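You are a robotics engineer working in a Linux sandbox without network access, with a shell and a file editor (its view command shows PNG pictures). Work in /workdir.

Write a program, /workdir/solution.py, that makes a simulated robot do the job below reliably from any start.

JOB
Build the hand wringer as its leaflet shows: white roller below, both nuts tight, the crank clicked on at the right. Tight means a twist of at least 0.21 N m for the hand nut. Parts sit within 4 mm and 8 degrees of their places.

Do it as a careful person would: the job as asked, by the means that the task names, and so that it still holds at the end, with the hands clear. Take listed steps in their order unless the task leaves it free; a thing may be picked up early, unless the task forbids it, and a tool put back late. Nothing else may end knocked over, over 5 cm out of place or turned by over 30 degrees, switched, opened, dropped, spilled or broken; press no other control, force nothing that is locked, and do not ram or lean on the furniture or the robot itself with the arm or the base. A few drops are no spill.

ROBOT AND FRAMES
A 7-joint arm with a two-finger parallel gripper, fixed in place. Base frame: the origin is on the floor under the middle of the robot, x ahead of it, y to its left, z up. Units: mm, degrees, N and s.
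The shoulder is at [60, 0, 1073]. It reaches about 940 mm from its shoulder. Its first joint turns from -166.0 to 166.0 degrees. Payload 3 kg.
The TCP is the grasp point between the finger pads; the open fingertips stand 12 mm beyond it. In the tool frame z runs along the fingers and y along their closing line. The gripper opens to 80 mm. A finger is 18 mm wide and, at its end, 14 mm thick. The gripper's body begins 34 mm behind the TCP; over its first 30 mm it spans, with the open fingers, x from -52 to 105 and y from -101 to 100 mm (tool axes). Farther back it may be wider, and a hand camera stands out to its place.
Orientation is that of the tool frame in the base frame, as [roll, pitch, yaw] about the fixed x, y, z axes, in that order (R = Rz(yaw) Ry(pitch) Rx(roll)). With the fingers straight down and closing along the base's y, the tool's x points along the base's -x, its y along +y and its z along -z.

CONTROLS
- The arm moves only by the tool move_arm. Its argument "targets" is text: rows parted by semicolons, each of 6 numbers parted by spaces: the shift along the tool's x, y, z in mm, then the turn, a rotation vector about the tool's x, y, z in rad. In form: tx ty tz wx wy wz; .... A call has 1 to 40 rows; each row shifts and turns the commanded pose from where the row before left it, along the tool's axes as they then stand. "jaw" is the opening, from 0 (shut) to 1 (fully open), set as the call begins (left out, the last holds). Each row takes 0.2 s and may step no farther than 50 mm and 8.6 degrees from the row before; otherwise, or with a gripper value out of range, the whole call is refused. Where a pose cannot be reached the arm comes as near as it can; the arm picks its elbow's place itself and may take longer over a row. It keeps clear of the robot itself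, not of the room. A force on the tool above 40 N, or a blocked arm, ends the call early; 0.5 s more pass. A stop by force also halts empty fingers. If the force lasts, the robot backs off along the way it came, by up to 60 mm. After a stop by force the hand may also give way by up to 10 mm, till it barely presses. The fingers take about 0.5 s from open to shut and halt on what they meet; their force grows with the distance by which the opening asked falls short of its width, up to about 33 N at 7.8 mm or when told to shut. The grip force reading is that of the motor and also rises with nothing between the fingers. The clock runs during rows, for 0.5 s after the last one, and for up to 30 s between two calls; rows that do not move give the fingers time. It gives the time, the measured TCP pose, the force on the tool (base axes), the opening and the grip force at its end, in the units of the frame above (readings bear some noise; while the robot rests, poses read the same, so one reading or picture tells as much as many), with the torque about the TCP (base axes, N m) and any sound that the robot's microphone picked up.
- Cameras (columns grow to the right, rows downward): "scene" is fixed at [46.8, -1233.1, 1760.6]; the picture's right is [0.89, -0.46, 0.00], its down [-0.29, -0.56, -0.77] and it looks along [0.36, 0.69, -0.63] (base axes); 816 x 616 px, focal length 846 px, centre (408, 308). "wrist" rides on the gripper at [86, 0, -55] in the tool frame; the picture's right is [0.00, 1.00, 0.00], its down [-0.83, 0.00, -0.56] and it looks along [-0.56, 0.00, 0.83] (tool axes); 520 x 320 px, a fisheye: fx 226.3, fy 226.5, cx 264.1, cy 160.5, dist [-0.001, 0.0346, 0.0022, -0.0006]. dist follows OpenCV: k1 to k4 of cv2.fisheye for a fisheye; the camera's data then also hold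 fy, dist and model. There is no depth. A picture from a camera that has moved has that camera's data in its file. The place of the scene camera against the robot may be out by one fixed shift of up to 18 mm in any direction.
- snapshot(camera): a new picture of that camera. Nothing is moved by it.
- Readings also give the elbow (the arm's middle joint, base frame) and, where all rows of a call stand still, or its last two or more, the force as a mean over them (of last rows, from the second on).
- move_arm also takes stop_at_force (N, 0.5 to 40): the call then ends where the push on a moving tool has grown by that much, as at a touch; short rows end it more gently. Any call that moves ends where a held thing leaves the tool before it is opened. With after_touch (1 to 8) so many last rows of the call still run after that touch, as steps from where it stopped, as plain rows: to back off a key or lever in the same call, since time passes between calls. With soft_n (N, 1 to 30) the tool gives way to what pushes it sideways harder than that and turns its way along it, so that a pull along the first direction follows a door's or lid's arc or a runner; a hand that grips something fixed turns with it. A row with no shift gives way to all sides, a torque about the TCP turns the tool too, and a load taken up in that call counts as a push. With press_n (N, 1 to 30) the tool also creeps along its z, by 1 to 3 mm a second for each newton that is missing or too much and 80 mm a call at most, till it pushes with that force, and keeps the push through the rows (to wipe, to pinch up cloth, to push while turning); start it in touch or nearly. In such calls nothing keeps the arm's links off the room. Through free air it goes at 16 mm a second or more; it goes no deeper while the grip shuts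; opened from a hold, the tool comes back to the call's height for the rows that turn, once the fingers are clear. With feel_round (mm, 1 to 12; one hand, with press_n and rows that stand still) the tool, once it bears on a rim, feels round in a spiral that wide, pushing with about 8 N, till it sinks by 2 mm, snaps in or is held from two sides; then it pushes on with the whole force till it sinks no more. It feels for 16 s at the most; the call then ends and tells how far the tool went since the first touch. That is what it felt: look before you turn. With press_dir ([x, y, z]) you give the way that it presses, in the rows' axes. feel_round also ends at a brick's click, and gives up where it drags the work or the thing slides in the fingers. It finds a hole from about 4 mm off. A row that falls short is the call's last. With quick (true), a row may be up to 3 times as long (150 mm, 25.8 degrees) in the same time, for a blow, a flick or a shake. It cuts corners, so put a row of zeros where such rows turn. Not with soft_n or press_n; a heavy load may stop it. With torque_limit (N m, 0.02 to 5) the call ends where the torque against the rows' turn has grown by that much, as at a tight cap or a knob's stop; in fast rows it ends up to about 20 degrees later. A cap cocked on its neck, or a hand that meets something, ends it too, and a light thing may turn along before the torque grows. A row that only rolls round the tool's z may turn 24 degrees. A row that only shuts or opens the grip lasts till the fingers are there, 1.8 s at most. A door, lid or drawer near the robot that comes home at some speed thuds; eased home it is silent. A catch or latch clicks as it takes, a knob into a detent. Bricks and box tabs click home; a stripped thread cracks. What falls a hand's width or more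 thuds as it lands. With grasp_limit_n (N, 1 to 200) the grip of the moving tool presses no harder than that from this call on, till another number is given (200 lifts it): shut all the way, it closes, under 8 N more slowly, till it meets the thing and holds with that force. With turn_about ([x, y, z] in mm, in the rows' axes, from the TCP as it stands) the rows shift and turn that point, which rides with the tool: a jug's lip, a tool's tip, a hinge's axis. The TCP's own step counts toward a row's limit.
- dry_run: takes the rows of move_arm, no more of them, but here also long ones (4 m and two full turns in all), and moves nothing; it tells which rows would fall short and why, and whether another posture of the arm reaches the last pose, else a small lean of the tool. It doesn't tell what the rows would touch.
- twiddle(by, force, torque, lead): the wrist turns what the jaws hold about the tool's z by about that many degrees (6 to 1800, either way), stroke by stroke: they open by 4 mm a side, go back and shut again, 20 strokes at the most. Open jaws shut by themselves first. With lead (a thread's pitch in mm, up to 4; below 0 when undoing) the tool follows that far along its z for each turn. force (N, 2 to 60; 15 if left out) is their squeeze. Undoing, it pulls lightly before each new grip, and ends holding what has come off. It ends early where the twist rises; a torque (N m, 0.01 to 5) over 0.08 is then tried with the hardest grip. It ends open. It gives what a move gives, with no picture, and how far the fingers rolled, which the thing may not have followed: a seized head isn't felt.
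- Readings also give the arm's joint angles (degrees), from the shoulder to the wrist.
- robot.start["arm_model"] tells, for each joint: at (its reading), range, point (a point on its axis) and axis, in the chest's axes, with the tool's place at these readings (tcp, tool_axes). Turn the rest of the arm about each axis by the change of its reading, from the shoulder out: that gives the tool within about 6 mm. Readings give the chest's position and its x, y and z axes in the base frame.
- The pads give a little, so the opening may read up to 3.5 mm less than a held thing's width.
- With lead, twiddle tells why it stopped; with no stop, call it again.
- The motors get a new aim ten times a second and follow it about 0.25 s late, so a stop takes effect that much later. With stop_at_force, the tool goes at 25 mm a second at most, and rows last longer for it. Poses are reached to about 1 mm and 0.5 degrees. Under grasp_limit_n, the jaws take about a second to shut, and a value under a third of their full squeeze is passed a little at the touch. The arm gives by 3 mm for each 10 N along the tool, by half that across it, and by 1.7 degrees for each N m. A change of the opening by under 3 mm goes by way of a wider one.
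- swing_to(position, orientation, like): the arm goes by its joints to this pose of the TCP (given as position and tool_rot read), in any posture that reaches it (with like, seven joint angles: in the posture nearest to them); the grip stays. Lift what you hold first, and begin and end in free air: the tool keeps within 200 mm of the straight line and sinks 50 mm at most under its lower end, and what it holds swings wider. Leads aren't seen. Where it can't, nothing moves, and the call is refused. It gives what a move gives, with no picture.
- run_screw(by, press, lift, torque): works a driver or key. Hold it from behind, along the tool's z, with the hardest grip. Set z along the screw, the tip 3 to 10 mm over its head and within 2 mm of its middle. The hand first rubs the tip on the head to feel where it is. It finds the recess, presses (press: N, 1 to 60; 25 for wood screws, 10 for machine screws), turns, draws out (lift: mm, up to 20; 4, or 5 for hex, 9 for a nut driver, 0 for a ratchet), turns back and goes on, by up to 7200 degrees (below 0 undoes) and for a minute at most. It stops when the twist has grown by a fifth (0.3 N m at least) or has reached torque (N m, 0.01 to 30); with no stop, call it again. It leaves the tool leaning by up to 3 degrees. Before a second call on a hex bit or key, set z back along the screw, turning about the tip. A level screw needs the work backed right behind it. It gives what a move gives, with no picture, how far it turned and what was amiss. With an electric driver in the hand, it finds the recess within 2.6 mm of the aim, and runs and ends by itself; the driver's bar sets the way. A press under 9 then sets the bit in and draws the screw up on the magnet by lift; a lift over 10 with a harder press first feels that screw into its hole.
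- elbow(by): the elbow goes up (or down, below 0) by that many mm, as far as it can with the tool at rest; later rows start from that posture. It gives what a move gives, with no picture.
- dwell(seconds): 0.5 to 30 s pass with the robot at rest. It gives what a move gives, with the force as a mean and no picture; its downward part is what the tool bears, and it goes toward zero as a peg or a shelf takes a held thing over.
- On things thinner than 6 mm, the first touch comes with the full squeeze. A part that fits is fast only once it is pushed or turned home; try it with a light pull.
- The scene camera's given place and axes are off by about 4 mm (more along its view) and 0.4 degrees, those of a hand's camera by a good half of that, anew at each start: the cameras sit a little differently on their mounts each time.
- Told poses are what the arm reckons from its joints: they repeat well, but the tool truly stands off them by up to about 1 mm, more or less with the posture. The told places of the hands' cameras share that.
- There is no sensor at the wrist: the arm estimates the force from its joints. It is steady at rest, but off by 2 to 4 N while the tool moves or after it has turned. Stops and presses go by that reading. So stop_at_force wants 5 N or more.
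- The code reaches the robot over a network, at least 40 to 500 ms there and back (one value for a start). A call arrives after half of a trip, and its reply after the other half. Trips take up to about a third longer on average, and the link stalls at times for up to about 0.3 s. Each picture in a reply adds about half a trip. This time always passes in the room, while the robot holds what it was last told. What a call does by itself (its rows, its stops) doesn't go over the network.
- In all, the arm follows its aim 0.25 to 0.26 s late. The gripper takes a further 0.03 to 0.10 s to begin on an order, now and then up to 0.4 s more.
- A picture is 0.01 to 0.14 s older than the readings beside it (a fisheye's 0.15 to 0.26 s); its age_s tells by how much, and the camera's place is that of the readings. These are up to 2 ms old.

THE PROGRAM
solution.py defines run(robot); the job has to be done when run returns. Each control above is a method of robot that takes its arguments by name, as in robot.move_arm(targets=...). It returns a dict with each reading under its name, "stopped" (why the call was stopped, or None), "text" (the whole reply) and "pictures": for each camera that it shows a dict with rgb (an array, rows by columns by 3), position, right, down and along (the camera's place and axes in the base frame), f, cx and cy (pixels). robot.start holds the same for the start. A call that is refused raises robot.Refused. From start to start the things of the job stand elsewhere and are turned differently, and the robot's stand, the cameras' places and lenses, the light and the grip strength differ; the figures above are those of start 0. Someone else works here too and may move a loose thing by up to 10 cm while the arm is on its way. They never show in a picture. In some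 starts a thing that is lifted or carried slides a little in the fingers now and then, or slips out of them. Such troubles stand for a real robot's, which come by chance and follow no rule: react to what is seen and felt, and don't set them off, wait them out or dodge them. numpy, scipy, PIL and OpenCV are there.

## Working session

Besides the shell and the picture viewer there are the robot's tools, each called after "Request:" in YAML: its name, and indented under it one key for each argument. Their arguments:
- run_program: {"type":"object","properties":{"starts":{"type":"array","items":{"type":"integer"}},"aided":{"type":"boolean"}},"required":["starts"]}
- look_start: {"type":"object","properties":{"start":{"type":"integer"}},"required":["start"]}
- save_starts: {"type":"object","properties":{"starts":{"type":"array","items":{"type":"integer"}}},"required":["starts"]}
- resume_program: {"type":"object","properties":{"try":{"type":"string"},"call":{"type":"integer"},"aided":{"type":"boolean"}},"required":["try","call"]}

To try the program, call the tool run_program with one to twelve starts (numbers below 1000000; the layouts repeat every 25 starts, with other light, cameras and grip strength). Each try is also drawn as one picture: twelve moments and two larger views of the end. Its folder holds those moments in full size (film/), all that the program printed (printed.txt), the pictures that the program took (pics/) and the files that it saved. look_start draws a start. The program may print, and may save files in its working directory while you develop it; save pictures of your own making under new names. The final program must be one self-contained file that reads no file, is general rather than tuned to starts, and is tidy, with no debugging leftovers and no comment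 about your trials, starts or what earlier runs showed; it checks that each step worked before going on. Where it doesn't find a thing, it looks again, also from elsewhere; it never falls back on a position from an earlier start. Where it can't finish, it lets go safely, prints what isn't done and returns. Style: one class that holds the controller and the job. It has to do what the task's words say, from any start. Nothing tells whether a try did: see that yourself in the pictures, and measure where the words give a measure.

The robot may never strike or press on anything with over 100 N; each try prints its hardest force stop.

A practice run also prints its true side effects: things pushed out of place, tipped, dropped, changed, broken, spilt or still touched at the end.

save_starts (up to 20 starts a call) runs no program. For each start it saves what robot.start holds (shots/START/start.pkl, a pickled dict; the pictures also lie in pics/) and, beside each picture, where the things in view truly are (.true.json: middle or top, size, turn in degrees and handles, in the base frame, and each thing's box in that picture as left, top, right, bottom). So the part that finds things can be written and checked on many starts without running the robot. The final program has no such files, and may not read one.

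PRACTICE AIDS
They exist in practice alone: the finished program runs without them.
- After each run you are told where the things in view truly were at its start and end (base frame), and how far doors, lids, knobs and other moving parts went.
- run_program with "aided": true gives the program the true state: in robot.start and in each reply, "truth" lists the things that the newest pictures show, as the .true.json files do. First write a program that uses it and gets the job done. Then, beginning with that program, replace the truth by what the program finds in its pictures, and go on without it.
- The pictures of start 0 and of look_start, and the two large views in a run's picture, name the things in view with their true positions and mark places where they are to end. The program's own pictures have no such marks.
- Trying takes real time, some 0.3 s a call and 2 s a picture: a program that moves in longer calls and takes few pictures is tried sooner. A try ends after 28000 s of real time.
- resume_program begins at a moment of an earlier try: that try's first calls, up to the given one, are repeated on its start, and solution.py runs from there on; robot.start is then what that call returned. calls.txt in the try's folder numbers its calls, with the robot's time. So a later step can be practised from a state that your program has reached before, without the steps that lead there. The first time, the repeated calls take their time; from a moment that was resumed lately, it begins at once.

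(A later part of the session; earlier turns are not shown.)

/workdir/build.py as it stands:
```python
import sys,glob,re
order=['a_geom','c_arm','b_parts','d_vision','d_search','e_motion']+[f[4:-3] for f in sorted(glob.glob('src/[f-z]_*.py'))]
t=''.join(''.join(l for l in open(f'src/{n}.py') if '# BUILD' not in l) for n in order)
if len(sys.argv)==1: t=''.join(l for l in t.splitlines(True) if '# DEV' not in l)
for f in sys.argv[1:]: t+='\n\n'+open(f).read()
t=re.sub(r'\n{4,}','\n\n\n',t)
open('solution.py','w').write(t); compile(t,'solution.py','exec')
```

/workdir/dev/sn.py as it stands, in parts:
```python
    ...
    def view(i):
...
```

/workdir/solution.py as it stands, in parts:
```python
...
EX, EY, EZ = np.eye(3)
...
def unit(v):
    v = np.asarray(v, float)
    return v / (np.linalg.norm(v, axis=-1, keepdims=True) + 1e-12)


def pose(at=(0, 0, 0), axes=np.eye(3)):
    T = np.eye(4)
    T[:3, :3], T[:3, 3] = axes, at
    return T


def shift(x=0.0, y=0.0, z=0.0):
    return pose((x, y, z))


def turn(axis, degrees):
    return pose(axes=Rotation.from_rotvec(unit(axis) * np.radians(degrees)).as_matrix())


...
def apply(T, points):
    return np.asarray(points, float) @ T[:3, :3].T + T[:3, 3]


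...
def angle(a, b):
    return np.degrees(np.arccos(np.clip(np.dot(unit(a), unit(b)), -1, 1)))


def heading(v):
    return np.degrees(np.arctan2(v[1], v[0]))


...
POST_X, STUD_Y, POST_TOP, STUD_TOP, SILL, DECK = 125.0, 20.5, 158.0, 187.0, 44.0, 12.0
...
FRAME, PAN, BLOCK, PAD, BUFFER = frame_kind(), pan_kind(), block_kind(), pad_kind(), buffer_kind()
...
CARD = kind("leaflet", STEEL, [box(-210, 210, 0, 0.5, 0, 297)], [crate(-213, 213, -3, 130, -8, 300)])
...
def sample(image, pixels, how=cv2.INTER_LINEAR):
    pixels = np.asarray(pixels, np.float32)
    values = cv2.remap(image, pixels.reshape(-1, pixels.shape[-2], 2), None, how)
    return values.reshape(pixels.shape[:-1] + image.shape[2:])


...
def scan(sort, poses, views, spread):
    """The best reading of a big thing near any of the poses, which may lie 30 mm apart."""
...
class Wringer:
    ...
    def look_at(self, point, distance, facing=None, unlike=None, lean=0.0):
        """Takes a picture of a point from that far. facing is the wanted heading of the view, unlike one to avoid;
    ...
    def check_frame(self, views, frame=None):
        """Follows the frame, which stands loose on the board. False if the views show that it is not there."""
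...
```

```bash
cd /workdir && python - <<'E'
import sys
sys.path.insert(0,'/workdir/dev'); from sub import sub
sub('e_motion', "[1, 1, 1, 1, .5, .5, .2]).max() / 50", "[1, 1, 1, 1, 1, 1, .4]).max() / 50")
E
grep -n "max() / 50" src/e_motion.py; cat src/a_geom.py src/b_parts.py
```

```text
153:        legs = [np.linspace(a, b, int(np.abs((b - a) * [1, 1, 1, 1, 1, 1, .4]).max() / 50) + 1, endpoint=False)
"""Builds the hand wringer in the order of its leaflet.

Every part is a small solid model. Its pose, lying or held, comes from fitting the model's edges to
pictures of the hand camera. Grips are chosen by reach and clearance. Lengths are in mm, poses 4 x 4.
"""
import contextlib
import itertools
import re
import time
from types import SimpleNamespace as Record

import cv2
import numpy as np
from numpy.linalg import inv
from scipy import ndimage
from scipy.spatial import ConvexHull
from scipy.spatial.transform import Rotation

EX, EY, EZ = np.eye(3)


# ---------------------------------------------------------------- poses

def unit(v):
    v = np.asarray(v, float)
    return v / (np.linalg.norm(v, axis=-1, keepdims=True) + 1e-12)


def pose(at=(0, 0, 0), axes=np.eye(3)):
    T = np.eye(4)
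    T[:3, :3], T[:3, 3] = axes, at
    return T


def shift(x=0.0, y=0.0, z=0.0):
    return pose((x, y, z))


def turn(axis, degrees):
    return pose(axes=Rotation.from_rotvec(unit(axis) * np.radians(degrees)).as_matrix())


def twist(step):
    """The pose for a shift and a rotation vector."""
    return pose(step[:3], Rotation.from_rotvec(step[3:]).as_matrix())


def untwist(T):
    return np.r_[T[:3, 3], Rotation.from_matrix(T[:3, :3]).as_rotvec()]


def rigid(T):
    """The pose with its rounding errors taken out."""
    return twist(untwist(T))


def apply(T, points):
    return np.asarray(points, float) @ T[:3, :3].T + T[:3, 3]


def gap(A, B):
    """Distance and angle (degrees) between two poses."""
    step = untwist(inv(A) @ B)
    return np.linalg.norm(step[:3]), np.degrees(np.linalg.norm(step[3:]))


def between(A, B, share):
    step = untwist(inv(A) @ B)
    return A @ twist(step * share)


def aimed(z, x, at=(0, 0, 0)):
    """The pose with this z axis and its x axis as near to x as can be."""
    z = unit(z)
    x = unit(np.asarray(x, float) - np.dot(x, z) * z)
    return pose(at, np.column_stack([x, np.cross(z, x), z]))


def angle(a, b):
    return np.degrees(np.arccos(np.clip(np.dot(unit(a), unit(b)), -1, 1)))


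def heading(v):
    return np.degrees(np.arctan2(v[1], v[0]))


# ---------------------------------------------------------------- solids

def prism(outline, low, high, axis=2, smooth=False):
    """A convex outline (counter-clockwise) drawn out along an axis."""
    outline = np.asarray(outline, float)
    order = np.argsort([(axis + 1) % 3, (axis + 2) % 3, axis])
    lift = lambda flat, level: np.c_[flat, np.full(len(flat), level)][:, order]
    foot, top, along = lift(outline, low), lift(outline, high), np.eye(3)[axis]
    side = unit(np.cross(np.roll(foot, -1, 0) - foot, along))
    edges = []
    for i in range(len(outline)):
        j = (i + 1) % len(outline)
        edges += [(foot[i], foot[j], side[i], -along, False), (top[i], top[j], side[i], along, False),
                  (foot[j], top[j], side[i], side[j], smooth)]
    return Record(corners=np.r_[foot, top], edges=edges, normals=np.r_[side, [-along, along]],
                  levels=np.r_[(side * foot).sum(1), -low, high])


def box(x0, x1, y0, y1, z0, z1):
    (x0, x1), (y0, y1) = sorted((x0, x1)), sorted((y0, y1))
    return prism([(x0, y0), (x1, y0), (x1, y1), (x0, y1)], z0, z1)


def rod(radius, low, high, at=(0, 0), axis=2, sides=24):
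    a = np.arange(sides) * 2 * np.pi / sides
    return prism(np.c_[np.cos(a), np.sin(a)] * radius + at, low, high, axis, smooth=sides > 8)


def barrel(profile, at=(0, 0), sides=16):
    """A convex, rounded piece turned about z. profile: pairs of radius and height."""
    shape = ConvexHull(np.concatenate([rod(radius, z, z + 1, at, sides=sides).corners[:sides] for radius, z in profile]))
    normals, planes = shape.equations[:, :3], np.unique(shape.equations.round(6), axis=0)
    edges = [(*shape.points[np.intersect1d(*shape.simplices[[i, j]])], normals[i], normals[j], True)
             for i, others in enumerate(shape.neighbors) for j in others if i < j and normals[i] @ normals[j] < 0.99999]
    return Record(corners=shape.points, edges=edges, normals=planes[:, :3], levels=-planes[:, 3])


def hull(pieces):
    """A union of convex pieces."""
    return Record(pieces=pieces, normals=np.concatenate([p.normals for p in pieces]),
                  levels=np.concatenate([p.levels for p in pieces]),
                  first=np.cumsum([0] + [len(p.levels) for p in pieces[:-1]]),
                  corners=np.concatenate([p.corners for p in pieces]))


def solid(pieces, bores=(), spacing=1.5):
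    """A hull with points along its true edges and along the rims of its bores."""
    body, rows = hull(pieces), []
    for is_rim, group in enumerate((pieces, bores)):
        for a, b, n1, n2, smooth in (edge for piece in group for edge in piece.edges):
            if is_rim and smooth:
                continue
            length = np.linalg.norm(b - a)
            count = max(1, round(length / spacing))
            traits = np.r_[(b - a) / length, n2 if is_rim else n1, n2, smooth, is_rim, length / count]
            rows.append(np.c_[a + np.outer(np.arange(count) + 0.5, b - a) / count, np.tile(traits, (count, 1))])
    rows = np.concatenate(rows)
    at, n1, n2 = rows[:, :3], rows[:, 6:9], rows[:, 9:12]
    across = unit(n1 - n2)
    covered = [inside(body, at + 0.1 * d) for d in (across, -across, unit(n1 + n2))]
    flush = (covered[0] != covered[1]) & ~covered[2]
    rows = rows[~(flush | (covered[0] & covered[1])) | (rows[:, 13] > 0)]
    body.points, body.tangents, body.n1, body.n2 = (rows[:, k:k + 3] for k in (0, 3, 6, 9))
    body.smooth, body.rim, body.lengths = rows[:, 12] > 0, rows[:, 13] > 0, rows[:, 14]
    return body


def inside(body, points):
    return (np.maximum.reduceat(points @ body.normals.T - body.levels, body.first, 1) < 0).any(1)


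def blocked(body, eye, points, reach):
    """Which rays from the eye to the points meet the body within reach (1 is at the point)."""
    rate = ((points - eye) @ body.normals.T).astype(np.float32)
    rate[np.abs(rate) < 1e-6] = 1e-6
    t = (body.levels - body.normals @ eye).astype(np.float32) / rate
    enter = np.maximum.reduceat(np.where(rate < 0, t, 0), body.first, 1)
    leave = np.minimum.reduceat(np.where(rate > 0, t, np.inf), body.first, 1)
    return (enter < np.minimum(leave, np.reshape(reach, (-1, 1)))).any(1)
from c_arm import *  # BUILD


# ---------------------------------------------------------------- the kit
# The frame's axes: x to the right along the rollers, y away from the robot, z up from the board.

POST_X, STUD_Y, POST_TOP, STUD_TOP, SILL, DECK = 125.0, 20.5, 158.0, 187.0, 44.0, 12.0
BLOCK_HIGH, AXLE_HIGH, PAD_THICK, BEAM_THICK, NUT_HIGH, BOARD_THICK = 40.5, 33.5, 12.0, 14.0, 17.0, 12.0
SHAFT_END, THREAD, TIGHT = 168.0, 1.25, 0.21
SIDES = (-1, 1)
BOARD_AT = shift(0, -85)

# Ranges of brightness, tint and blueness (logarithms, measured against the wood of the board).
RED = (-9, 9), (0.45, 9), (-9, 9)
GREEN = (-9, 9), (-9, -0.3), (-9, 0.3)
BLUE = (-9, 9), (-0.4, -0.05), (0.48, 9)
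BLACK = (-9, -0.6), (-0.09, 0.09), (0.08, 0.45)
WHITE = (-0.3, 9), (-0.055, 0.05), (0.13, 0.36)
STEEL = (-9, 9), (-0.055, 0.05), (0.13, 0.36)
CREAM = (-9, 9), (-0.13, -0.02), (-0.2, 0.19)
WOOD = (-9, 9), (-0.025, 0.2), (-0.4, 0.08)

UPRIGHT, OVER = np.eye(4), turn(EX, 180)
HALF_TURNS = [UPRIGHT, turn(EZ, 180)]
ALL_TURNS = [turn(EZ, a) for a in range(0, 360, 15)]


def grips(at, closing, width, cost=0.0, fitting=0, pitches=range(-180, 180, 10)):
    """Tool poses round one closing line. Up to the pitch `fitting` they serve to build the part in."""
    down = -EZ if abs(closing[2]) < 0.9 else EX
    return [Record(tool=pose(at) @ turn(closing, pitch) @ aimed(down, np.cross(side * closing, down)), width=width,
                   cost=cost, fitting=bool(fitting) and abs(pitch) <= fitting) for pitch in pitches for side in SIDES]


def kind(name, colour, pieces, crates, bores=(), alike=HALF_TURNS, rests=(UPRIGHT,), holds=(), spot=None, painted=None):
    """A sort of part. alike: turns that leave it the same; rests: ways to lie; spot: the middle of its colour;
    painted: which points bear that colour."""
    size = np.ptp(np.concatenate([piece.corners for piece in pieces]), axis=0)
    spacing = np.clip(size.max() / 60, 1.0, 3.0)
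    body = solid(pieces, bores, spacing)
    low = body.corners.min(0)
    cloud = low + size * np.random.default_rng(0).random((4000, 3))
    cloud = cloud[painted(*cloud.T)] if painted else cloud
    palm = moved(np.array([grip.tool for grip in holds]).reshape(-1, 4, 4), hand_crates(80)[8:])
    holds = [grip for grip, room in zip(holds, separation(palm, np.array(crates))) if room > 2]
    return Record(name=name, colour=colour, body=body, sketch=solid(pieces, bores, 3.5 * spacing), size=size,
                  middle=low + size / 2, spot=low + size / 2 if spot is None else np.array(spot, float),
                  core=cloud[inside(body, cloud)][:60], crates=np.array(crates), alike=alike, rests=rests, grips=holds,
                  long=size[0] > 150, rolls=name.endswith("roller"))


def frame_kind():
    pieces, crates = [box(-145, 145, -65, 65, 0, DECK)], [crate(-145, 145, -65, 65, 0, DECK)]
    post = np.array([(13, DECK), (28, DECK), (28, POST_TOP), (15, POST_TOP), (13, POST_TOP - 5)])
    gusset = np.array([(28, DECK), (59, DECK), (28, 56)])
    for s in SIDES:
        x = sorted((s * (POST_X - 8), s * (POST_X + 8)))
        pieces += [box(*x, -13, 13, DECK, SILL), rod(4, POST_TOP, STUD_TOP - 1.5, (s * POST_X, s * STUD_Y), sides=12)]
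        crates += [crate(*x, -28, 28, DECK, SILL), crate(s * 121, s * 129, s * 16.5, s * 24.5, POST_TOP, STUD_TOP)]
        for g in SIDES:
            pieces += [prism((outline * (g, 1))[::g], *x, axis=0) for outline in (post, gusset)]
            crates += [crate(*x, g * y0, g * y1, DECK, top)
                       for y0, y1, top in ((13, 28, POST_TOP), (28, 43, 56), (43, 59, 35))]
    return kind("frame", GREEN, pieces, crates)


def block_kind():
    pieces = [box(-8.6, 8.6, -12.5, 12.5, 0, 28.5)]
    for s in SIDES:
        pieces += [box(s * 8.6, s * 12.5, -18, 18, 0, 28.5), box(-8.6, 8.6, s * 5.6, s * 12.5, 28.5, BLOCK_HIGH)]
        pieces += [box(s * 8.6, s * 12.5, g * 5.6, g * 18, 28.5, BLOCK_HIGH) for g in SIDES]
    holds = grips((0, 0, 28), EX, 25, fitting=30) + grips((0, 0, 16), EX, 25, 10) + grips((0, 0, 20), EZ, 40.5, 30)
    holds += [grip for s in SIDES for grip in grips((s * 9, 0, 28), EY, 36, 10)]
    return kind("bearing block", CREAM, pieces, [crate(-12.5, 12.5, -18, 18, 0, BLOCK_HIGH)], holds=holds,
                rests=(UPRIGHT, turn(EY, 90), turn(EX, 90), OVER))


def pad_kind():
    pieces = [box(-8.6, 8.6, -12.5, 12.5, 0, PAD_THICK), rod(4, PAD_THICK, 25.5, sides=12)]
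    pieces += [box(s * 8.6, s * 12.5, -18, 18, 0, PAD_THICK) for s in SIDES]
    holds = grips((0, 0, 12), EX, 25, fitting=30)
    holds += [grip for at in ((0, 0, 0), (0, 9, 8), (0, -9, 8)) for grip in grips(at, EX, 25, 10)]
    holds += [grip for s in SIDES for z in (4, 11) for grip in grips((s * 11, 0, z), EY, 36, 10)]
    holds += [grip for T in ALL_TURNS[:12] for grip in grips((0, 0, 27), T[:3, 0], 8, 25, pitches=range(-30, 31, 10))]
    return kind("pressure pad", BLACK, pieces, [crate(-12.5, 12.5, -18, 18, 0, PAD_THICK), crate(-4, 4, -4, 4, 12, 26)],
                rests=(UPRIGHT, turn(EY, 90), turn(EX, 90), turn(EY, 122), turn(EX, 136)), holds=holds, spot=(0, 0, 8))


def buffer_kind():
    flipped = [T @ shift(z=20) @ OVER for T in ALL_TURNS]
    holds = [grip for T in ALL_TURNS[:12] for z, cost in ((17, 0), (3, 0), (10, 5))
             for grip in grips((0, 0, z), T[:3, 0], 22, cost, fitting=180)]
    holds += grips((0, 0, 10), EZ, 20, 20)
    return kind("buffer", RED, [rod(11, 0, 20)], round_crates(11, 0, 20), [rod(4.6, 0, 20, sides=12)],
                ALL_TURNS + flipped, (UPRIGHT, turn(EY, 90)), holds)


def nut_kind():
    sixths = ALL_TURNS[::4]
    holds = [grip for T in ALL_TURNS[:12] for z in (14, 8) for grip in grips((0, 0, z), T[:3, 1], 32, fitting=z > 10)]
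    return kind("hand nut", BLACK, [rod(16.7, 5, NUT_HIGH, sides=6), rod(9, 0, 5, sides=12)],
                round_crates(14.5, 0, NUT_HIGH), [rod(4.2, 0, NUT_HIGH, sides=12), rod(6.5, 16.9, NUT_HIGH, sides=16)],
                sixths, (UPRIGHT, turn(EX, 90), OVER), holds, painted=lambda x, y, z: np.hypot(x, y) > 10)


def crank_kind():
    pieces = [barrel([(11, 0), (11, 18.3), (9.3, 20)], sides=24), box(0, 64, -6.9, 6.9, 0.01, 7),
              barrel([(6.8, 6.5), (8, 15), (9.4, 38), (7.7, 57), (6.7, 58)], (56, 0))]
    crates = round_crates(11, 0, 18) + [crate(0, 64, -7, 7, 0, 7), crate(47, 65, -9, 9, 7, 58)]
    holds = grips((0, 0, 13), EY, 22, fitting=60)
    holds += [grip for a in (-20, 20) for grip in grips((0, 0, 15), turn(EZ, a)[:3, 1], 22, 10, 60, (-50, -40))]
    for grip in holds:
        grip.cost += 40 * (grip.tool[0, 0] < 0)
    holds += [grip for T in ALL_TURNS[:12:2] for grip in grips((56, 0, 34), T[:3, 0], 18, 25, pitches=range(-180, 180, 15))]
    return kind("crank", GREEN, pieces, crates, alike=[UPRIGHT], spot=(8, 0, 9), painted=lambda x, y, z: x < 45,
                rests=(UPRIGHT, *(turn(EY, 3.5) @ turn(EX, s * 86) for s in SIDES)), holds=holds)


def pan_kind():
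    pieces = [box(-99.7, 99.7, -27.6, 27.6, 0, 2)]
    for s in SIDES:
        pieces += [box(-99.7, 99.7, s * 25.6, s * 27.6, 2, 18.8), box(s * 97, s * 99.7, -25.6, 25.6, 2, 18.8)]
    holds = [grip for x in range(-80, 81, 20) for grip in grips((x, 0, 17), EY, 56, abs(x), fitting=30 * (abs(x) < 50))]
    return kind("drain pan", STEEL, pieces, [crate(-100, 100, -28, 28, 0, 20)], holds=holds)


def beam_kind():
    holds = [grip for x in range(-60, 61, 20) for grip in grips((x, 0, 12), EY, 58, abs(x), fitting=30 * (abs(x) < 30))]
    return kind("top beam", WOOD, [box(-145, 145, -29, 29, 0, BEAM_THICK)], [crate(-145, 145, -29, 29, 0, BEAM_THICK)],
                [rod(5, 0, BEAM_THICK, (s * POST_X, s * STUD_Y), sides=16) for s in SIDES], holds=holds)


def roller_kind(name, colour, end):
    pieces = [rod(radius, low, high, axis=0, sides=sides) for radius, low, high, sides in (
        (20, -105, 105, 36), (9, -111.5, -105, 16), (9, 105, 111.5, 16), (5, -142, -111.5, 16), (5, 111.5, end, 16))]
    crates = moved(turn(EY, 90), round_crates(20, -105, 105) + [crate(-5, 5, -5, 5, -142, end)])
    holds = [grip for x in (0, -20, 20) for grip in grips((x + (end - 142) / 4, 0, 2), EY, 40, abs(x), fitting=30)]
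    return kind(name, colour, pieces, crates, alike=HALF_TURNS if end == 142 else [UPRIGHT], holds=holds, spot=(0, 0, 0))


FRAME, PAN, BLOCK, PAD, BUFFER = frame_kind(), pan_kind(), block_kind(), pad_kind(), buffer_kind()
BEAM, NUT, CRANK = beam_kind(), nut_kind(), crank_kind()
WHITE_ROLLER, BLUE_ROLLER = roller_kind("white roller", WHITE, SHAFT_END), roller_kind("blue roller", BLUE, 142)
KINDS = (BLUE_ROLLER, WHITE_ROLLER, PAN, BUFFER, CRANK, BLOCK, PAD, NUT, BEAM)


def step(name, sort, seat, entry, slack=1.0):
    """A part's seat in the frame's axes. It meets the work `entry` above its seat (along the seat's z) and may be
    let go up to `slack` above it."""
    return Record(name=name, kind=sort, seat=seat, entry=entry, slack=slack)


def pair(name, sort, level, top, slack=1.0, aside=0.0):
    return [step(f"{side} {name}", sort, shift(s * POST_X, s * aside, level), top - level, slack)
            for s, side in zip(SIDES, ("left", "right"))]


UPPER, PADS = SILL + BLOCK_HIGH, SILL + 2 * BLOCK_HIGH
LEAFLET = [
    step("drain pan", PAN, shift(z=DECK), 7),
    *pair("lower block", BLOCK, SILL, POST_TOP, 134 - SILL),
    step("white roller", WHITE_ROLLER, shift(z=SILL + AXLE_HIGH), 17),
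    *pair("upper block", BLOCK, UPPER, POST_TOP, 134 - UPPER),
    step("blue roller", BLUE_ROLLER, shift(z=UPPER + AXLE_HIGH), 17),
    *pair("pressure pad", PAD, PADS, POST_TOP, 21),
    *pair("buffer", BUFFER, PADS + PAD_THICK, POST_TOP, 5),
    step("top beam", BEAM, shift(z=POST_TOP), STUD_TOP - POST_TOP),
    *pair("hand nut", NUT, POST_TOP + BEAM_THICK, STUD_TOP, 8, STUD_Y),
    step("crank", CRANK, shift(SHAFT_END - 14, 0, SILL + AXLE_HIGH) @ turn(EY, 90), 14)]

CARD = kind("leaflet", STEEL, [box(-210, 210, 0, 0.5, 0, 297)], [crate(-213, 213, -3, 130, -8, 300)])
BEHIND = moved(shift(0, 100, -BOARD_THICK) @ turn(EX, -26), [crate(-300, 320, 0, 150, 0, 300)])[0]
BOARD = kind("board", WOOD, [box(-440, 440, -165, 165, -BOARD_THICK, 0)], [
    crate(-1500, 1500, -210, 700, -100, -BOARD_THICK), crate(-440, 440, -165, 165, -BOARD_THICK, 0),
    *(crate(x - 7, x + 7, y - 12, y + 12, 0, 23) for x in (-POST_X, POST_X) for y in (-45, -120))])
```

```bash
cd /workdir && cat src/d_vision.py src/d_search.py; sed -n 70,102p src/g_grip.py
```

```text
from b_parts import *  # BUILD


# ---------------------------------------------------------------- pictures

def camera_pose(picture):
    return rigid(pose(picture["position"], np.column_stack([picture[k] for k in ("right", "down", "along")])))


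def hand_screen(width):
    """What the hand hides from its own camera."""
    half = width / 2
    finger = np.array([(half + 2, -7), (half + 5, -36), (half + 30, -36), (half + 30, -25), (half + 19, -7)])
    return hull([box(-23, 23, -107, 107, -60, -31.5)]
                + [box(-10.5, 10.5, s * (half - 0.7), s * (half + 17), -8, 13.5) for s in SIDES]
                + [prism((finger * (s, 1))[::s], -13, 13, axis=0) for s in SIDES])


def grain(image, faint):
    """The direction of the edges as cosine and sine of the double angle, fading for faint edges."""
    du, dv = (cv2.Sobel(image, -1, *order) / 8 for order in ((1, 0), (0, 1)))
    uu, uv, vv = (du * du).sum(2), (du * dv).sum(2), (dv * dv).sum(2)
    return np.dstack([uu - vv, 2 * uv]) / (uu + vv + faint ** 2)[..., None]


def make_view(picture, eye, tool=None, width=80.0):
    """A picture made ready for use: linear light, colour tones and edges."""
    rgb = picture["rgb"].astype(np.float32)
    smooth = cv2.GaussianBlur(rgb, (0, 0), 0.8)
    red, green, blue = np.log(smooth + 8).transpose(2, 0, 1)
    return Record(eye=eye, tool=tool, width=width, focal=np.array([picture["f"], picture.get("fy", picture["f"])]),
                  rgb=picture["rgb"],  # DEV
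                  centre=np.array([picture["cx"], picture["cy"]]) - 0.5, size=np.array(rgb.shape[1::-1]),
                  fisheye=picture["dist"] if picture.get("model") == "fisheye" else None,
                  screens=[] if tool is None else [(hand_screen(width), tool)],
                  light=cv2.GaussianBlur((rgb / 255) ** 2.2, (0, 0), 0.6),
                  tones=np.dstack([green, red - green + 0.6 * (blue - green), blue - green]),
                  wood=np.array([np.median(green), 0.0, -0.25]), masks={}, grain=grain(np.log(smooth + 25), 0.04),
                  coarse_grain=grain(cv2.GaussianBlur(np.log(smooth + 25), (0, 0), 1.5), 0.025))


def project(view, points):
    q = (points - view.eye[:3, 3]) @ view.eye[:3, :3]
    if view.fisheye is None:
        return view.centre + view.focal * q[..., :2] / np.maximum(q[..., 2:], 1)
    r = np.hypot(q[..., 0], q[..., 1]) + 1e-9
    t = np.arctan2(r, q[..., 2])
    return view.centre + view.focal * q[..., :2] * (t * np.polyval([*view.fisheye[::-1], 1], t * t) / r)[..., None]


def sample(image, pixels, how=cv2.INTER_LINEAR):
    pixels = np.asarray(pixels, np.float32)
    values = cv2.remap(image, pixels.reshape(-1, pixels.shape[-2], 2), None, how)
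    return values.reshape(pixels.shape[:-1] + image.shape[2:])


def in_sight(view, points, screens=()):
    """Which points are in the picture and hidden neither by the hand nor by the screens (solid, pose)."""
    pixels = project(view, points)
    seen = ((pixels > 3) & (pixels < view.size - 4)).all(1)
    if view.fisheye is not None:
        seen &= np.linalg.norm(pixels - view.centre, axis=1) < view.size[0] / 2 - 8
    for body, T in (*view.screens, *screens):
        back = inv(T)
        eye, local = apply(back, view.eye[:3, 3]), apply(back, points[seen])
        seen[seen] = ~blocked(body, eye, local, 1 - 1.5 / np.linalg.norm(local - eye, axis=1))
    return seen


def balance(view, board):
    """Takes the wood of the board as the measure of the picture's colours."""
    points = apply(board, np.mgrid[-430:431:10, -155:156:10, 0:1].reshape(3, -1).T)
    points = points[in_sight(view, points)]
    if len(points) > 30:
        tones = sample(view.tones, project(view, points))
        tones = tones[np.abs(tones[:, 1] - view.wood[1]) < 0.15]
        if len(tones) > 20:
            view.wood = np.median(tones[tones[:, 2] < np.percentile(tones[:, 2], 25) + 0.12], axis=0)
            view.masks.clear()
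    return view


def coloured(view, colour):
    """How well each pixel has the colour, from 0 to 1."""
    if colour not in view.masks:
        low, high = (np.transpose(colour) + view.wood).astype(np.float32)
        within = np.minimum(view.tones - low, high - view.tones) / np.float32([0.3, 0.03, 0.06])
        view.masks[colour] = np.clip(within + 0.5, 0, 1).prod(2)
    return view.masks[colour]


# ---------------------------------------------------------------- fitting a model's edges

def outline(body, T, view, screens=()):
    """The model's visible edge points: their places, pixels, normals in the picture, and which are on a contour."""
    eye = apply(inv(T), view.eye[:3, 3])
    toward = eye - body.points
    front1, front2 = (toward * body.n1).sum(1) > 0, (toward * body.n2).sum(1) > 0
    i = np.flatnonzero(np.where(body.smooth, front1 != front2, front1 | front2))
    i = i[~blocked(body, eye, body.points[i], 1 - 0.5 / np.linalg.norm(toward[i], axis=1))]
    i = i[in_sight(view, apply(T, body.points[i]), screens)]
    points = apply(T, body.points[i])
    pixels = project(view, points)
    along = project(view, points + 0.1 * body.tangents[i] @ T[:3, :3].T) - pixels
    return Record(points=points, pixels=pixels, normals=unit(along[:, ::-1] * (1, -1)),
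                  lengths=10 * np.linalg.norm(along, axis=1) * body.lengths[i],
                  contour=(front1 != front2)[i] | body.rim[i])


def slopes(view, points):
    """Pixels per mm along each axis: points x 3 x 2."""
    return (project(view, points[:, None] + 0.1 * np.eye(3)) - project(view, points)[:, None]) * 10


def edge_offsets(body, T, view, reach, screens=()):
    """Looks for the picture's edge within reach pixels of each edge point.
    Rows: the point, the offset's gradient, the offset and its weight."""
    line = outline(body, T, view, screens)
    if len(line.points) < 3:
        return np.zeros((0, 8))
    steps = np.arange(-reach - 1, reach + 1.01, 0.5)
    across = line.pixels[:, None] + steps[:, None] * line.normals[:, None]
    aside = (line.normals[:, ::-1] * (1, -1))[:, None]
    profile = np.maximum(sum(sample(view.light, across + k * aside, cv2.INTER_CUBIC) for k in (-1, 0, 1)) / 3, 0)
    rise, contrast = (np.linalg.norm(p[:, 2:] - p[:, :-2], axis=2) for p in (profile, 255 * profile ** (1 / 2.2)))
    before, here, after, steps = rise[:, :-2], rise[:, 1:-1], rise[:, 2:], steps[2:-2]
    contrast = contrast[:, 1:-1] * ((here >= before) & (here > after))
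    best = np.arange(len(here)), (contrast / (contrast + 25) * np.exp(-0.5 * (steps / (0.7 * reach)) ** 2)).argmax(1)
    offsets = (steps + np.clip(0.25 * (before - after) / np.minimum(before - 2 * here + after, -1e-6), -1, 1))[best]
    weights = contrast[best] ** 2 / (contrast[best] ** 2 + 8 ** 2) * np.minimum(line.lengths, 3) / 2
    return np.c_[line.points, (slopes(view, line.points) * line.normals[:, None]).sum(2), offsets, weights]


def levers(rows, about):
    """How the offsets change with a shift and a turn of the points, in the axes of a pose."""
    gradient = rows[:, 3:6]
    return np.c_[gradient @ about[:3, :3], np.cross(rows[:, :3] - about[:3, 3], gradient) @ about[:3, :3]]


def robust_step(J, rows, reach, spread, sofar):
    """Least squares that lets stray edges go. spread is how far each unknown may be from where it began."""
    step, offsets = np.zeros(len(spread)), rows[:, 6]
    for width in (0.6, 0.6, 0.4, 0.25, 0.25, 0.25):
        weights = 0.3 * rows[:, 7] / (1 + ((offsets - J @ step) / (width * reach)) ** 2) ** 2
        step = np.linalg.solve((J.T * weights) @ J + np.diag(spread ** -2), J.T @ (weights * offsets) - sofar / spread ** 2)
    return step


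def fit(body, T, views, spread, reaches=(4, 3, 2, 1.5), screens=(), about=None):
    """Moves a model onto the edges in the views. spread: mm and degrees, in the axes of the pose `about`."""
    about = pose(apply(T, body.corners.mean(0))) if about is None else about
    spread, moves = np.r_[spread[:3], np.radians(spread[3:])], np.zeros(6)
    within = inv(about) @ T
    for reach in reaches:
        pivot = about @ twist(moves)
        rows = np.concatenate([edge_offsets(body, pivot @ within, view, reach, screens) for view in views])
        moves += robust_step(levers(rows, pose(pivot[:3, 3], about[:3, :3])), rows, reach, spread, moves)
    return rigid(about @ twist(moves) @ within)


def calibrate(frame, mount, views):
    """Fits the frame and the camera's place on the hand together, with the finger pads as known marks.
    Gives how well they fit, and the two poses."""
    spread, moves = np.array([20, 20, 20, 0.002, 0.002, 0.2, 2, 2, 3, 0.005, 0.005, 0.005]), np.zeros(12)
    half = views[0].width / 2
    pads = solid([box(-8.7, 8.7, s * (half + 1), s * (half + 9.5), -5, 9.55) for s in SIDES], spacing=1.0)
    for reach in (12, 10, 8, 6, 4, 3, 2, 1.5):
        all_rows, J = [], []
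        for view in views:
            view.eye = view.tool @ mount @ twist(moves[6:])
            rows = edge_offsets(FRAME.body, frame @ twist(moves[:6]), view, reach)
            marks = edge_offsets(pads, view.tool, Record(**{**vars(view), "screens": []}), reach)
            x, y, z = apply(inv(view.tool), marks[:, :3]).T
            marks = marks[(np.abs(y) > half + 2) & ((x < 8.6) | (z > -4.9)) & (reach < 5)]
            marks[:, 7] *= 2 / len(views)
            all_rows += [rows, marks]
            J += [np.c_[levers(rows, frame), -levers(rows, view.eye)], np.c_[0 * marks[:, :6], -levers(marks, view.eye)]]
        moves += robust_step(np.concatenate(J), np.concatenate(all_rows), reach, spread, moves)
    frame = frame @ twist(moves[:6])
    return sharpness(FRAME, frame, views), frame, mount @ twist(moves[6:])


def likeness(sort, T, views, shifts=np.zeros((1, 3)), screens=(), rough=False):
    """How well the views show such a part at the pose (about 0 to 1), for each of several small shifts of it."""
    total, count = np.zeros(len(shifts)), 30.0
    for view in views:
        line = outline(sort.sketch if rough else sort.body, T, view, screens)
        core = apply(T, sort.core[:20] if rough else sort.core)
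        core = core[in_sight(view, core, screens)]
        if len(line.points) < 6 or len(core) < 3:
            continue
        shifted = lambda points: project(view, points) + np.tensordot(shifts, slopes(view, points), (1, 1))
        u, v = line.normals.T
        close = np.linalg.norm(view.eye[:3, 3] - core[0]) < 0.9 * view.focal[0]
        agree = (sample(view.coarse_grain if rough and close else view.grain, shifted(line.points)) * np.c_[u * u - v * v, 2 * u * v]).sum(2)
        weights = line.lengths * np.where(line.contour, 1.0, 0.4)
        colour = sample(coloured(view, sort.colour), shifted(core)).mean(1)
        total += (np.maximum(agree, 0) ** (2 if rough else 3) @ weights) * np.minimum(0.3 + colour, 1)
        count += weights.sum()
    return total / count


def sharpness(sort, T, views, screens=()):
    """The share of the model's edges that the views show within a pixel of their place."""
    rows = np.concatenate([edge_offsets(sort.body, T, view, 2, screens) for view in views])
    return rows[:, 7] @ np.exp(-0.5 * (rows[:, 6] / 0.7) ** 2) / (rows[:, 7].sum() + 10)
from d_vision import *  # BUILD


# ---------------------------------------------------------------- finding things

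CELL = 2.5
PLAN = np.dstack(np.meshgrid(np.arange(-640, 640, CELL), np.arange(-225, 290, CELL)))


def silhouette(view, body, T):
    mask = np.zeros(view.size[::-1], np.uint8)
    for piece in body.pieces:
        pixels = np.clip(project(view, apply(T, piece.corners)), -4000, 4000)
        cv2.fillConvexPoly(mask, cv2.convexHull((pixels * 8).astype(np.int32)), 1, shift=3)
    return mask


def green_patch(view):
    green = coloured(view, GREEN) > 0.5
    labels = ndimage.label(ndimage.binary_dilation(ndimage.binary_opening(green), iterations=2))[0]
    sizes = np.bincount(labels[green], minlength=2)
    return (green & (labels == sizes[1:].argmax() + 1)).astype(np.uint8)


def find_frame(views):
    """A rough pose of the frame from its green outline, and how well that matches (0 to 1)."""
    shown = [(view, patch) for view in views for patch in [green_patch(view)] if patch.sum() > 500]
    if not shown:
        return None, 0.0

    def match(T):
        masks = [(silhouette(view, FRAME.body, T), patch) for view, patch in shown]
        return np.mean([cv2.countNonZero(a & b) / cv2.countNonZero(a | b) for a, b in masks])

    def blot(mask):
        moments = cv2.moments(mask)
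        return moments["m00"] + 1, np.array([moments["m10"], moments["m01"]]) / (moments["m00"] + 1)

    guesses = []
    for (view, patch), yaw in itertools.product(shown, range(0, 180, 15)):
        area, centre = blot(patch)
        pixel, distance = centre.copy(), 190 * view.focal[0] / np.sqrt(area)
        for _ in range(4):
            at = apply(view.eye, distance * unit(np.r_[(pixel - view.centre) / view.focal, 1]))
            T = pose(at - 30 * EZ) @ turn(EZ, yaw)
            its_area, its_centre = blot(silhouette(view, FRAME.body, T))
            pixel, distance = pixel + centre - its_centre, distance * np.sqrt(its_area / area)
        guesses.append(T)
    best = max(guesses, key=match)
    ways = aimed(best[:3, 3] - shown[0][0].eye[:3, 3], shown[0][0].eye[:3, 0])[:3, :3].T * [[1], [1], [3]]
    for step in np.repeat([16, 8, 4, 2, 1], 6):
        best = max([best] + [T for s in SIDES for T in (best @ turn(EZ, s * step / 2),
                                                         *(pose(s * step * way) @ best for way in ways))], key=match)
    return best, match(best)


def scan(sort, poses, views, spread):
    """The best reading of a big thing near any of the poses, which may lie 30 mm apart."""
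    shifts, guesses = np.mgrid[-18:19:3, -18:19:3, 0:1].reshape(3, -1).T, []
    for T in poses:
        scores = likeness(sort, T, views, shifts, rough=True)
        guesses.append((scores.max(), pose(shifts[scores.argmax()]) @ T))
    return fit(sort.body, max(guesses, key=lambda guess: guess[0])[1], views, spread, (8, 6, 4, 3, 2, 1.5))


def find_card(frame, views):
    """The pose of the leaflet that stands behind the frame, or None."""
    places = itertools.product(range(-120, 151, 30), range(100, 191, 30), range(-14, 15, 2))
    T = scan(CARD, [frame @ shift(x, y, -7) @ turn(EZ, yaw) @ turn(EX, -30) for x, y, yaw in places], views, (10, 10, 3, 2, 2, 3))
    return T if rating(CARD, T, views) > 0.4 else None


def ground(points):
    """The height of the table, the board or the frame's deck under points (board's axes)."""
    x, y = np.abs(points[..., 0]), points[..., 1]
    return BOARD_THICK * (((x < 440) & (np.abs(y) < 165)) - 1.0) + DECK * ((x < 145) & (np.abs(y + BOARD_AT[1, 3]) < 65))


def overhead(sort, board, views):
    """The sort's colour, the edges and their strength as seen from straight above, at the height of such a part."""
    level = ndimage.gaussian_filter(ground(PLAN), 20 if sort.long else 3)
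    level += min(sort.size[2], 23) if sort.long else sort.spot[2]
    points = apply(board, np.dstack([PLAN, level]))
    total, weights = 0.0, 0.1
    for view in views:
        pixels = project(view, points)
        colour = coloured(view, sort.colour)
        if sort.colour in (GREEN, BLACK):
            colour = colour * (1 - cv2.dilate(green_patch(view) & cv2.dilate(
                silhouette(view, FRAME.body, board @ inv(BOARD_AT)), np.ones((15, 15))), np.ones((5, 5))))
        few = points[::3, ::3]
        seen = cv2.erode(in_sight(view, few.reshape(-1, 3)).reshape(few.shape[:2]).astype(np.float32), np.ones((3, 3)))
        weight = cv2.resize(seen * (300 / np.linalg.norm(few - view.eye[:3, 3], axis=2).clip(250)) ** 5, level.shape[::-1])
        flat = sample(view.tones, pixels) * np.float32([1, 1, 2])
        total += weight[..., None] * np.dstack([sample(colour, pixels), grain(flat, 0.05),
                                                np.linalg.norm(sample(view.grain, pixels), axis=2)])
        weights += weight[..., None]
    return (total / weights).astype(np.float32).transpose(2, 0, 1)


def likely_places(sort, board, views, count, near=None):
    """Where such parts may be, best first: x and y on the board and, for long parts, their heading."""
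    colour, along, oblique, busy = overhead(sort, board, views)
    if sort.long:
        half = sort.size[:2] / 2 if sort.size[1] > 50 else np.array([105.0, 20.0])
        grid = np.dstack(np.meshgrid(*[np.arange(-64, 65) * CELL] * 2))
        scores = []
        for yaw in np.radians(np.arange(0, 180, 3)):
            out = np.abs(grid @ [[np.cos(yaw), -np.sin(yaw)], [np.sin(yaw), np.cos(yaw)]]) - half
            rim = np.exp(-0.5 * (out.max(2) / 3) ** 2) * np.where(out[..., 0] > out[..., 1], 2, -1)
            face, halo = out.max(2) < 0, np.abs(out.max(2) - 12) < 8
            spread = lambda image, kernel: cv2.filter2D(image, -1, np.float32(kernel), borderType=cv2.BORDER_CONSTANT)
            edges = spread(np.float32(along * np.cos(2 * yaw) + oblique * np.sin(2 * yaw)), rim / np.abs(rim).sum())
            scores.append((edges + 0.1).clip(0) * spread(colour, face / face.sum() - 0.3 * halo / halo.sum()))
        score, yaws = np.max(scores, 0), 3.0 * np.argmax(scores, 0)
    else:
        blur = lambda image, mm: cv2.GaussianBlur(image, (0, 0), mm / CELL)
        score, yaws = (blur(colour, 0.3 * sort.size[1]) - 0.9 * blur(colour, 0.8 * sort.size[1])) * blur(busy, 15), None
    peaks = (score == ndimage.maximum_filter(score, 11)) & (score > 0.008)
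    if near is not None:
        peaks &= np.linalg.norm(PLAN - apply(inv(board), near[0])[:2], axis=2) < near[1]
    cells = sorted(map(tuple, np.argwhere(peaks)), key=lambda cell: -score[cell])[:count]
    return [(PLAN[cell], None if yaws is None else yaws[cell]) for cell in cells if score[cell] > 0.1 * score[cells[0]]]


def stances(sort, place, yaw):
    """The ways a part may lie at a place, flat or tipped over the board's edge: pose (board's axes) and oddness."""
    beyond = np.abs(place) - (440, 165)
    outward = np.eye(3)[beyond.argmax()] * np.sign(place[beyond.argmax()])
    if yaw is not None:
        beyond += np.abs([np.cos(np.radians(yaw)), np.sin(np.radians(yaw))]) * 20
    alike, known = np.array(sort.alike)[:, :3, :3], np.zeros((1, 3, 3))
    spins = range(0, 360, 15 if sort.size[0] < 50 else 8) if yaw is None else (yaw, yaw + 180)
    for (odd, rest), spin in itertools.product(enumerate(sort.rests), spins):
        flat = turn(EZ, spin) @ rest
        if np.einsum("nij,ij->n", known, flat[:3, :3]).max() > 2.99:
            continue
        known = np.concatenate([known, flat[:3, :3] @ alike])
        tips = [(outward, 0)]
        if -14 < beyond.max() < sort.size.max() / 2 + 8:
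            tips += [(outward, 1), (outward, 1.6)]
            tips += [(side * np.sign(side @ outward), 1) for side in flat[:3, :3].T if 0.3 < abs(side @ outward) < 0.97]
        for downhill, share in tips:
            tip = np.degrees(np.arcsin(min(0.55, BOARD_THICK / np.ptp(apply(flat, sort.body.corners) @ downhill))))
            T = turn(np.cross(EZ, downhill), share * tip) @ flat
            T = pose(np.r_[place, 0] - apply(T, sort.spot)) @ T
            points = apply(T, sort.sketch.points)
            under = ground(points) if share else ground(np.r_[place, 0] + np.outer((-8, 8), outward))
            for lift in [(under - points[:, 2]).max()] if share else np.unique(under) - points[:, 2].min():
                yield shift(z=lift) @ T, bool(share), min(odd, 2) + 0.5 * bool(share)


def best_views(views, point, screens, count=3):
    views = [view for view in views if in_sight(view, point[None], screens)[0]]
    return sorted(views, key=lambda view: np.linalg.norm(view.eye[:3, 3] - point))[:count]


def recognise(sort, board, views, place, yaw, screens=()):
    """The best reading of a place as a part of this sort."""
    views = best_views(views, apply(board, np.r_[place, ground(place) + 15]), screens)
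    best = Record(kind=sort, pose=None, score=0.0, tipped=False)
    if not views:
        return best
    step = np.linalg.norm(views[0].eye[:3, 3] - apply(board, np.r_[place, 15])).clip(220) / 150
    shifts = np.mgrid[-12:12.1:step, -12:12.1:step, 0:1].reshape(3, -1).T
    guesses = []
    for T, tipped, odd in stances(sort, place, yaw):
        scores = likeness(sort, board @ T, views, shifts, screens, rough=True) * 0.96 ** odd
        guesses.append((scores.max(), pose(shifts[scores.argmax()]) @ board @ T, tipped, odd))
    for _, T, tipped, odd in sorted(guesses, key=lambda guess: -guess[0])[:6]:
        spread = (5, 5, 4, 10, 10, 15) if tipped else (5, 5, 3 if yaw is not None else 1.5, 0.3, 0.3, 15)
        T = fit(sort.body, T, views, spread, (3, 2, 1.5) if yaw is None else (7, 5, 3, 2, 1.5), screens)
        score = rating(sort, T, views, screens) * 0.96 ** odd
        if score > best.score:
            best = Record(kind=sort, pose=T, score=score, tipped=tipped)
    return best


def rating(sort, T, views, screens=()):
    return likeness(sort, T, views, screens=screens)[0] * sharpness(sort, T, views, screens)
                    option.strain = strain
            for option in sorted(batch, key=lambda option: option.cost + option.strain):
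                tools = ends @ option.hold
                costs = option.cost + option.strain + extra + slant(tools)
                tried = [e for e in np.argsort(costs) if costs[e] < best.cost - 5]
                keys = {e: (option.width, *np.round(tools[e, :3] * (50, 50, 50, 1) + 0.01).ravel()) for e in tried}
                new = dict(itertools.islice({key: tools[e] for e, key in keys.items() if key not in known}.items(), 150))
                if new:
                    poses = np.array(list(new.values()))
                    known.update(zip(new, self.strain(poses, pose(back) @ poses, option.width + 10, part)))
                for e, key in keys.items():
                    if costs[e] + known.get(key, np.inf) < best.cost:
                        best = Record(**{**vars(option), "cost": costs[e] + known[key], "end": ends[e], "direct": False})
        return best if best.cost < np.inf else None

    def next_step(self, sort):
        return next(step for step in LEAFLET if step.kind is sort and step.name not in self.built)

    def seats(self, step):
        """The poses at which the step's part may be let go, each with a cost, and the way back from them."""
        seat, rolls = self.frame @ step.seat, range(-70, 71, 10) if step.kind is CRANK else (0,)
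        return ([(seat @ shift(z=step.slack) @ turn(EZ, roll), 0.3 * abs(roll) + 20 * bool(roll)) for roll in rolls],
                seat[:3, 2] * (step.entry - step.slack + 12))

    def fitting_grips(self, part):
        """The few best grips for building a part in, wherever it comes from."""
        holds = [grip for grip in part.kind.grips if grip.fitting and grip.tool[2, 2] < -0.6][:60]
        ends, back = self.seats(self.next_step(part.kind))
        ends = np.array([end @ same for end, _ in ends for same in part.kind.alike[::1 + len(part.kind.alike) // 7]])
        tools = (ends[:, None] @ [grip.tool for grip in holds]).reshape(-1, 4, 4)
        cost = (slant(tools) + self.strain(tools, pose(back) @ tools, holds[0].width + 10, part)).reshape(len(ends), -1)
        holds = [Record(tool=grip.tool, width=grip.width, cost=grip.cost + best) for grip, best in zip(holds, cost.min(0))]
        return sorted(holds, key=lambda grip: grip.cost)[:4]
```

```bash
cd /workdir && python build.py && wc solution.py && grep -nE "LOG|SEEN|MARK|TRUTH|KEEP|OFF\(|truth|DEV|BUILD|open\(|resumed" solution.py; python -m pyflakes solution.py 2>&1 | head; python - <<'E'
import ast,re
src=open('/workdir/solution.py').read()
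t=ast.parse(src)
names=[n.name for n in ast.walk(t) if isinstance(n,(ast.FunctionDef,ast.ClassDef))]
for n in t.body:
    if isinstance(n,ast.Assign):
        for x in n.targets: names+=[m.id for m in ast.walk(x) if isinstance(m,ast.Name)]
for n in names:
    c=sum(isinstance(m,ast.Name) and m.id==n and isinstance(m.ctx,ast.Load) or isinstance(m,ast.Attribute) and m.attr==n for m in ast.walk(t))
    if c==0: print('unused',n)
for f in ast.walk(t):
    if isinstance(f,ast.FunctionDef):
        st={m.id for m in ast.walk(f) if isinstance(m,ast.Name) and isinstance(m.ctx,ast.Store)}|{a.arg for a in f.args.args}
        ld={m.id for m in ast.walk(f) if isinstance(m,ast.Name) and isinstance(m.ctx,ast.Load)}
        if st-ld-{'_'}: print(f.name,st-ld-{'_'})
print(max(map(len,src.splitlines())), sum(len(l)>125 for l in src.splitlines()))
for i,l in enumerate(src.splitlines()):
    if len(l)>128: print(i,len(l),l.strip()[:80])
E
```

```text
 1806 12045 98203 solution.py
python3.13: No module named pyflakes
unused angle
unused run
unused __init__
141 9
662 141 agree = (sample(view.coarse_grain if rough and close else view.grain, shifted(li
741 130 T = scan(CARD, [frame @ shift(x, y, -7) @ turn(EZ, yaw) @ turn(EX, -30) for x, y
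1052 132 for yaw, tilt, pitch, farther in itertools.product(range(0, 360, 15), (0, -12, 1
1144 129 doubts = sum(name == sort.name and np.linalg.norm(point - part.pose[:3, 3]) < 15
1153 129 views.append(self.look_at(apply(self.board, (x, y, 10)), 270, heading(self.board
1598 133 frame = scan(FRAME, [self.frame @ shift(x, y) @ turn(EZ, yaw) for x, y, yaw in p
1602 133 self.check_frame([view, self.look_at(apply(self.frame, (s * POST_X, 0, 150)), 20
1676 130 part = Record(kind=sort, pose=readings[best], score=scores[best], tipped=True, o
```

```bash
cd /workdir && python - <<'E'
import sys
sys.path.insert(0,'/workdir/dev'); from sub import sub
sub('a_geom','''def angle(a, b):
    return np.degrees(np.arccos(np.clip(np.dot(unit(a), unit(b)), -1, 1)))


''','')
sub('d_vision','''        agree = (sample(view.coarse_grain if rough and close else view.grain, shifted(line.points)) * np.c_[u * u - v * v, 2 * u * v]).sum(2)
''','''        edges = sample(view.coarse_grain if rough and close else view.grain, shifted(line.points))
        agree = (edges * np.c_[u * u - v * v, 2 * u * v]).sum(2)
''')
sub('d_search','''    T = scan(CARD, [frame @ shift(x, y, -7) @ turn(EZ, yaw) @ turn(EX, -30) for x, y, yaw in places], views, (10, 10, 3, 2, 2, 3))
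''','''    poses = [frame @ shift(x, y, -7) @ turn(EZ, yaw) @ turn(EX, -30) for x, y, yaw in places]
    T = scan(CARD, poses, views, (10, 10, 3, 2, 2, 3))
''')
sub('e_motion','''        for yaw, tilt, pitch, farther in itertools.product(range(0, 360, 15), (0, -12, 12, 24, 36), {lean, lean / 2, 0.0}, (0, 50)):
''','''        choices = itertools.product(range(0, 360, 15), (0, -12, 12, 24, 36), {lean, lean / 2, 0.0}, (0, 50))
        for yaw, tilt, pitch, farther in choices:
''')
sub('f_find','''                doubts = sum(name == sort.name and np.linalg.norm(point - part.pose[:3, 3]) < 15 for name, point in self.mirages)
''','''                doubts = sum(np.linalg.norm(point - part.pose[:3, 3]) < 15
                             for name, point in self.mirages if name == sort.name)
''','''            views.append(self.look_at(apply(self.board, (x, y, 10)), 270, heading(self.board[:3, 1]) + side + twist_by, lean=24))
''','''            facing = heading(self.board[:3, 1]) + side + twist_by
            views.append(self.look_at(apply(self.board, (x, y, 10)), 270, facing, lean=24))
''')
sub('h_build','''        frame = scan(FRAME, [self.frame @ shift(x, y) @ turn(EZ, yaw) for x, y, yaw in places], [view], (10, 10, 0.3, 0.02, 0.02, 3))
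''','''        poses = [self.frame @ shift(x, y) @ turn(EZ, yaw) for x, y, yaw in places]
        frame = scan(FRAME, poses, [view], (10, 10, 0.3, 0.02, 0.02, 3))
''','''            self.check_frame([view, self.look_at(apply(self.frame, (s * POST_X, 0, 150)), 200, heading(self.frame[:3, 1]) + s * 60)])
''','''            post = apply(self.frame, (s * POST_X, 0, 150))
            self.check_frame([view, self.look_at(post, 200, heading(self.frame[:3, 1]) + s * 60)])
''','''        part = Record(kind=sort, pose=readings[best], score=scores[best], tipped=True, offset=(inv(seat) @ readings[best])[:3, 3])
''','''        offset = (inv(seat) @ readings[best])[:3, 3]
        part = Record(kind=sort, pose=readings[best], score=scores[best], tipped=True, offset=offset)
''')
E
python build.py && cp solution.py dev/final_034.py && rm -rf dev/src_034 && cp -r src dev/src_034 && python -c "
import time;t=time.time();import solution;print(time.time()-t)"
```

```text
1.2606658935546875
```

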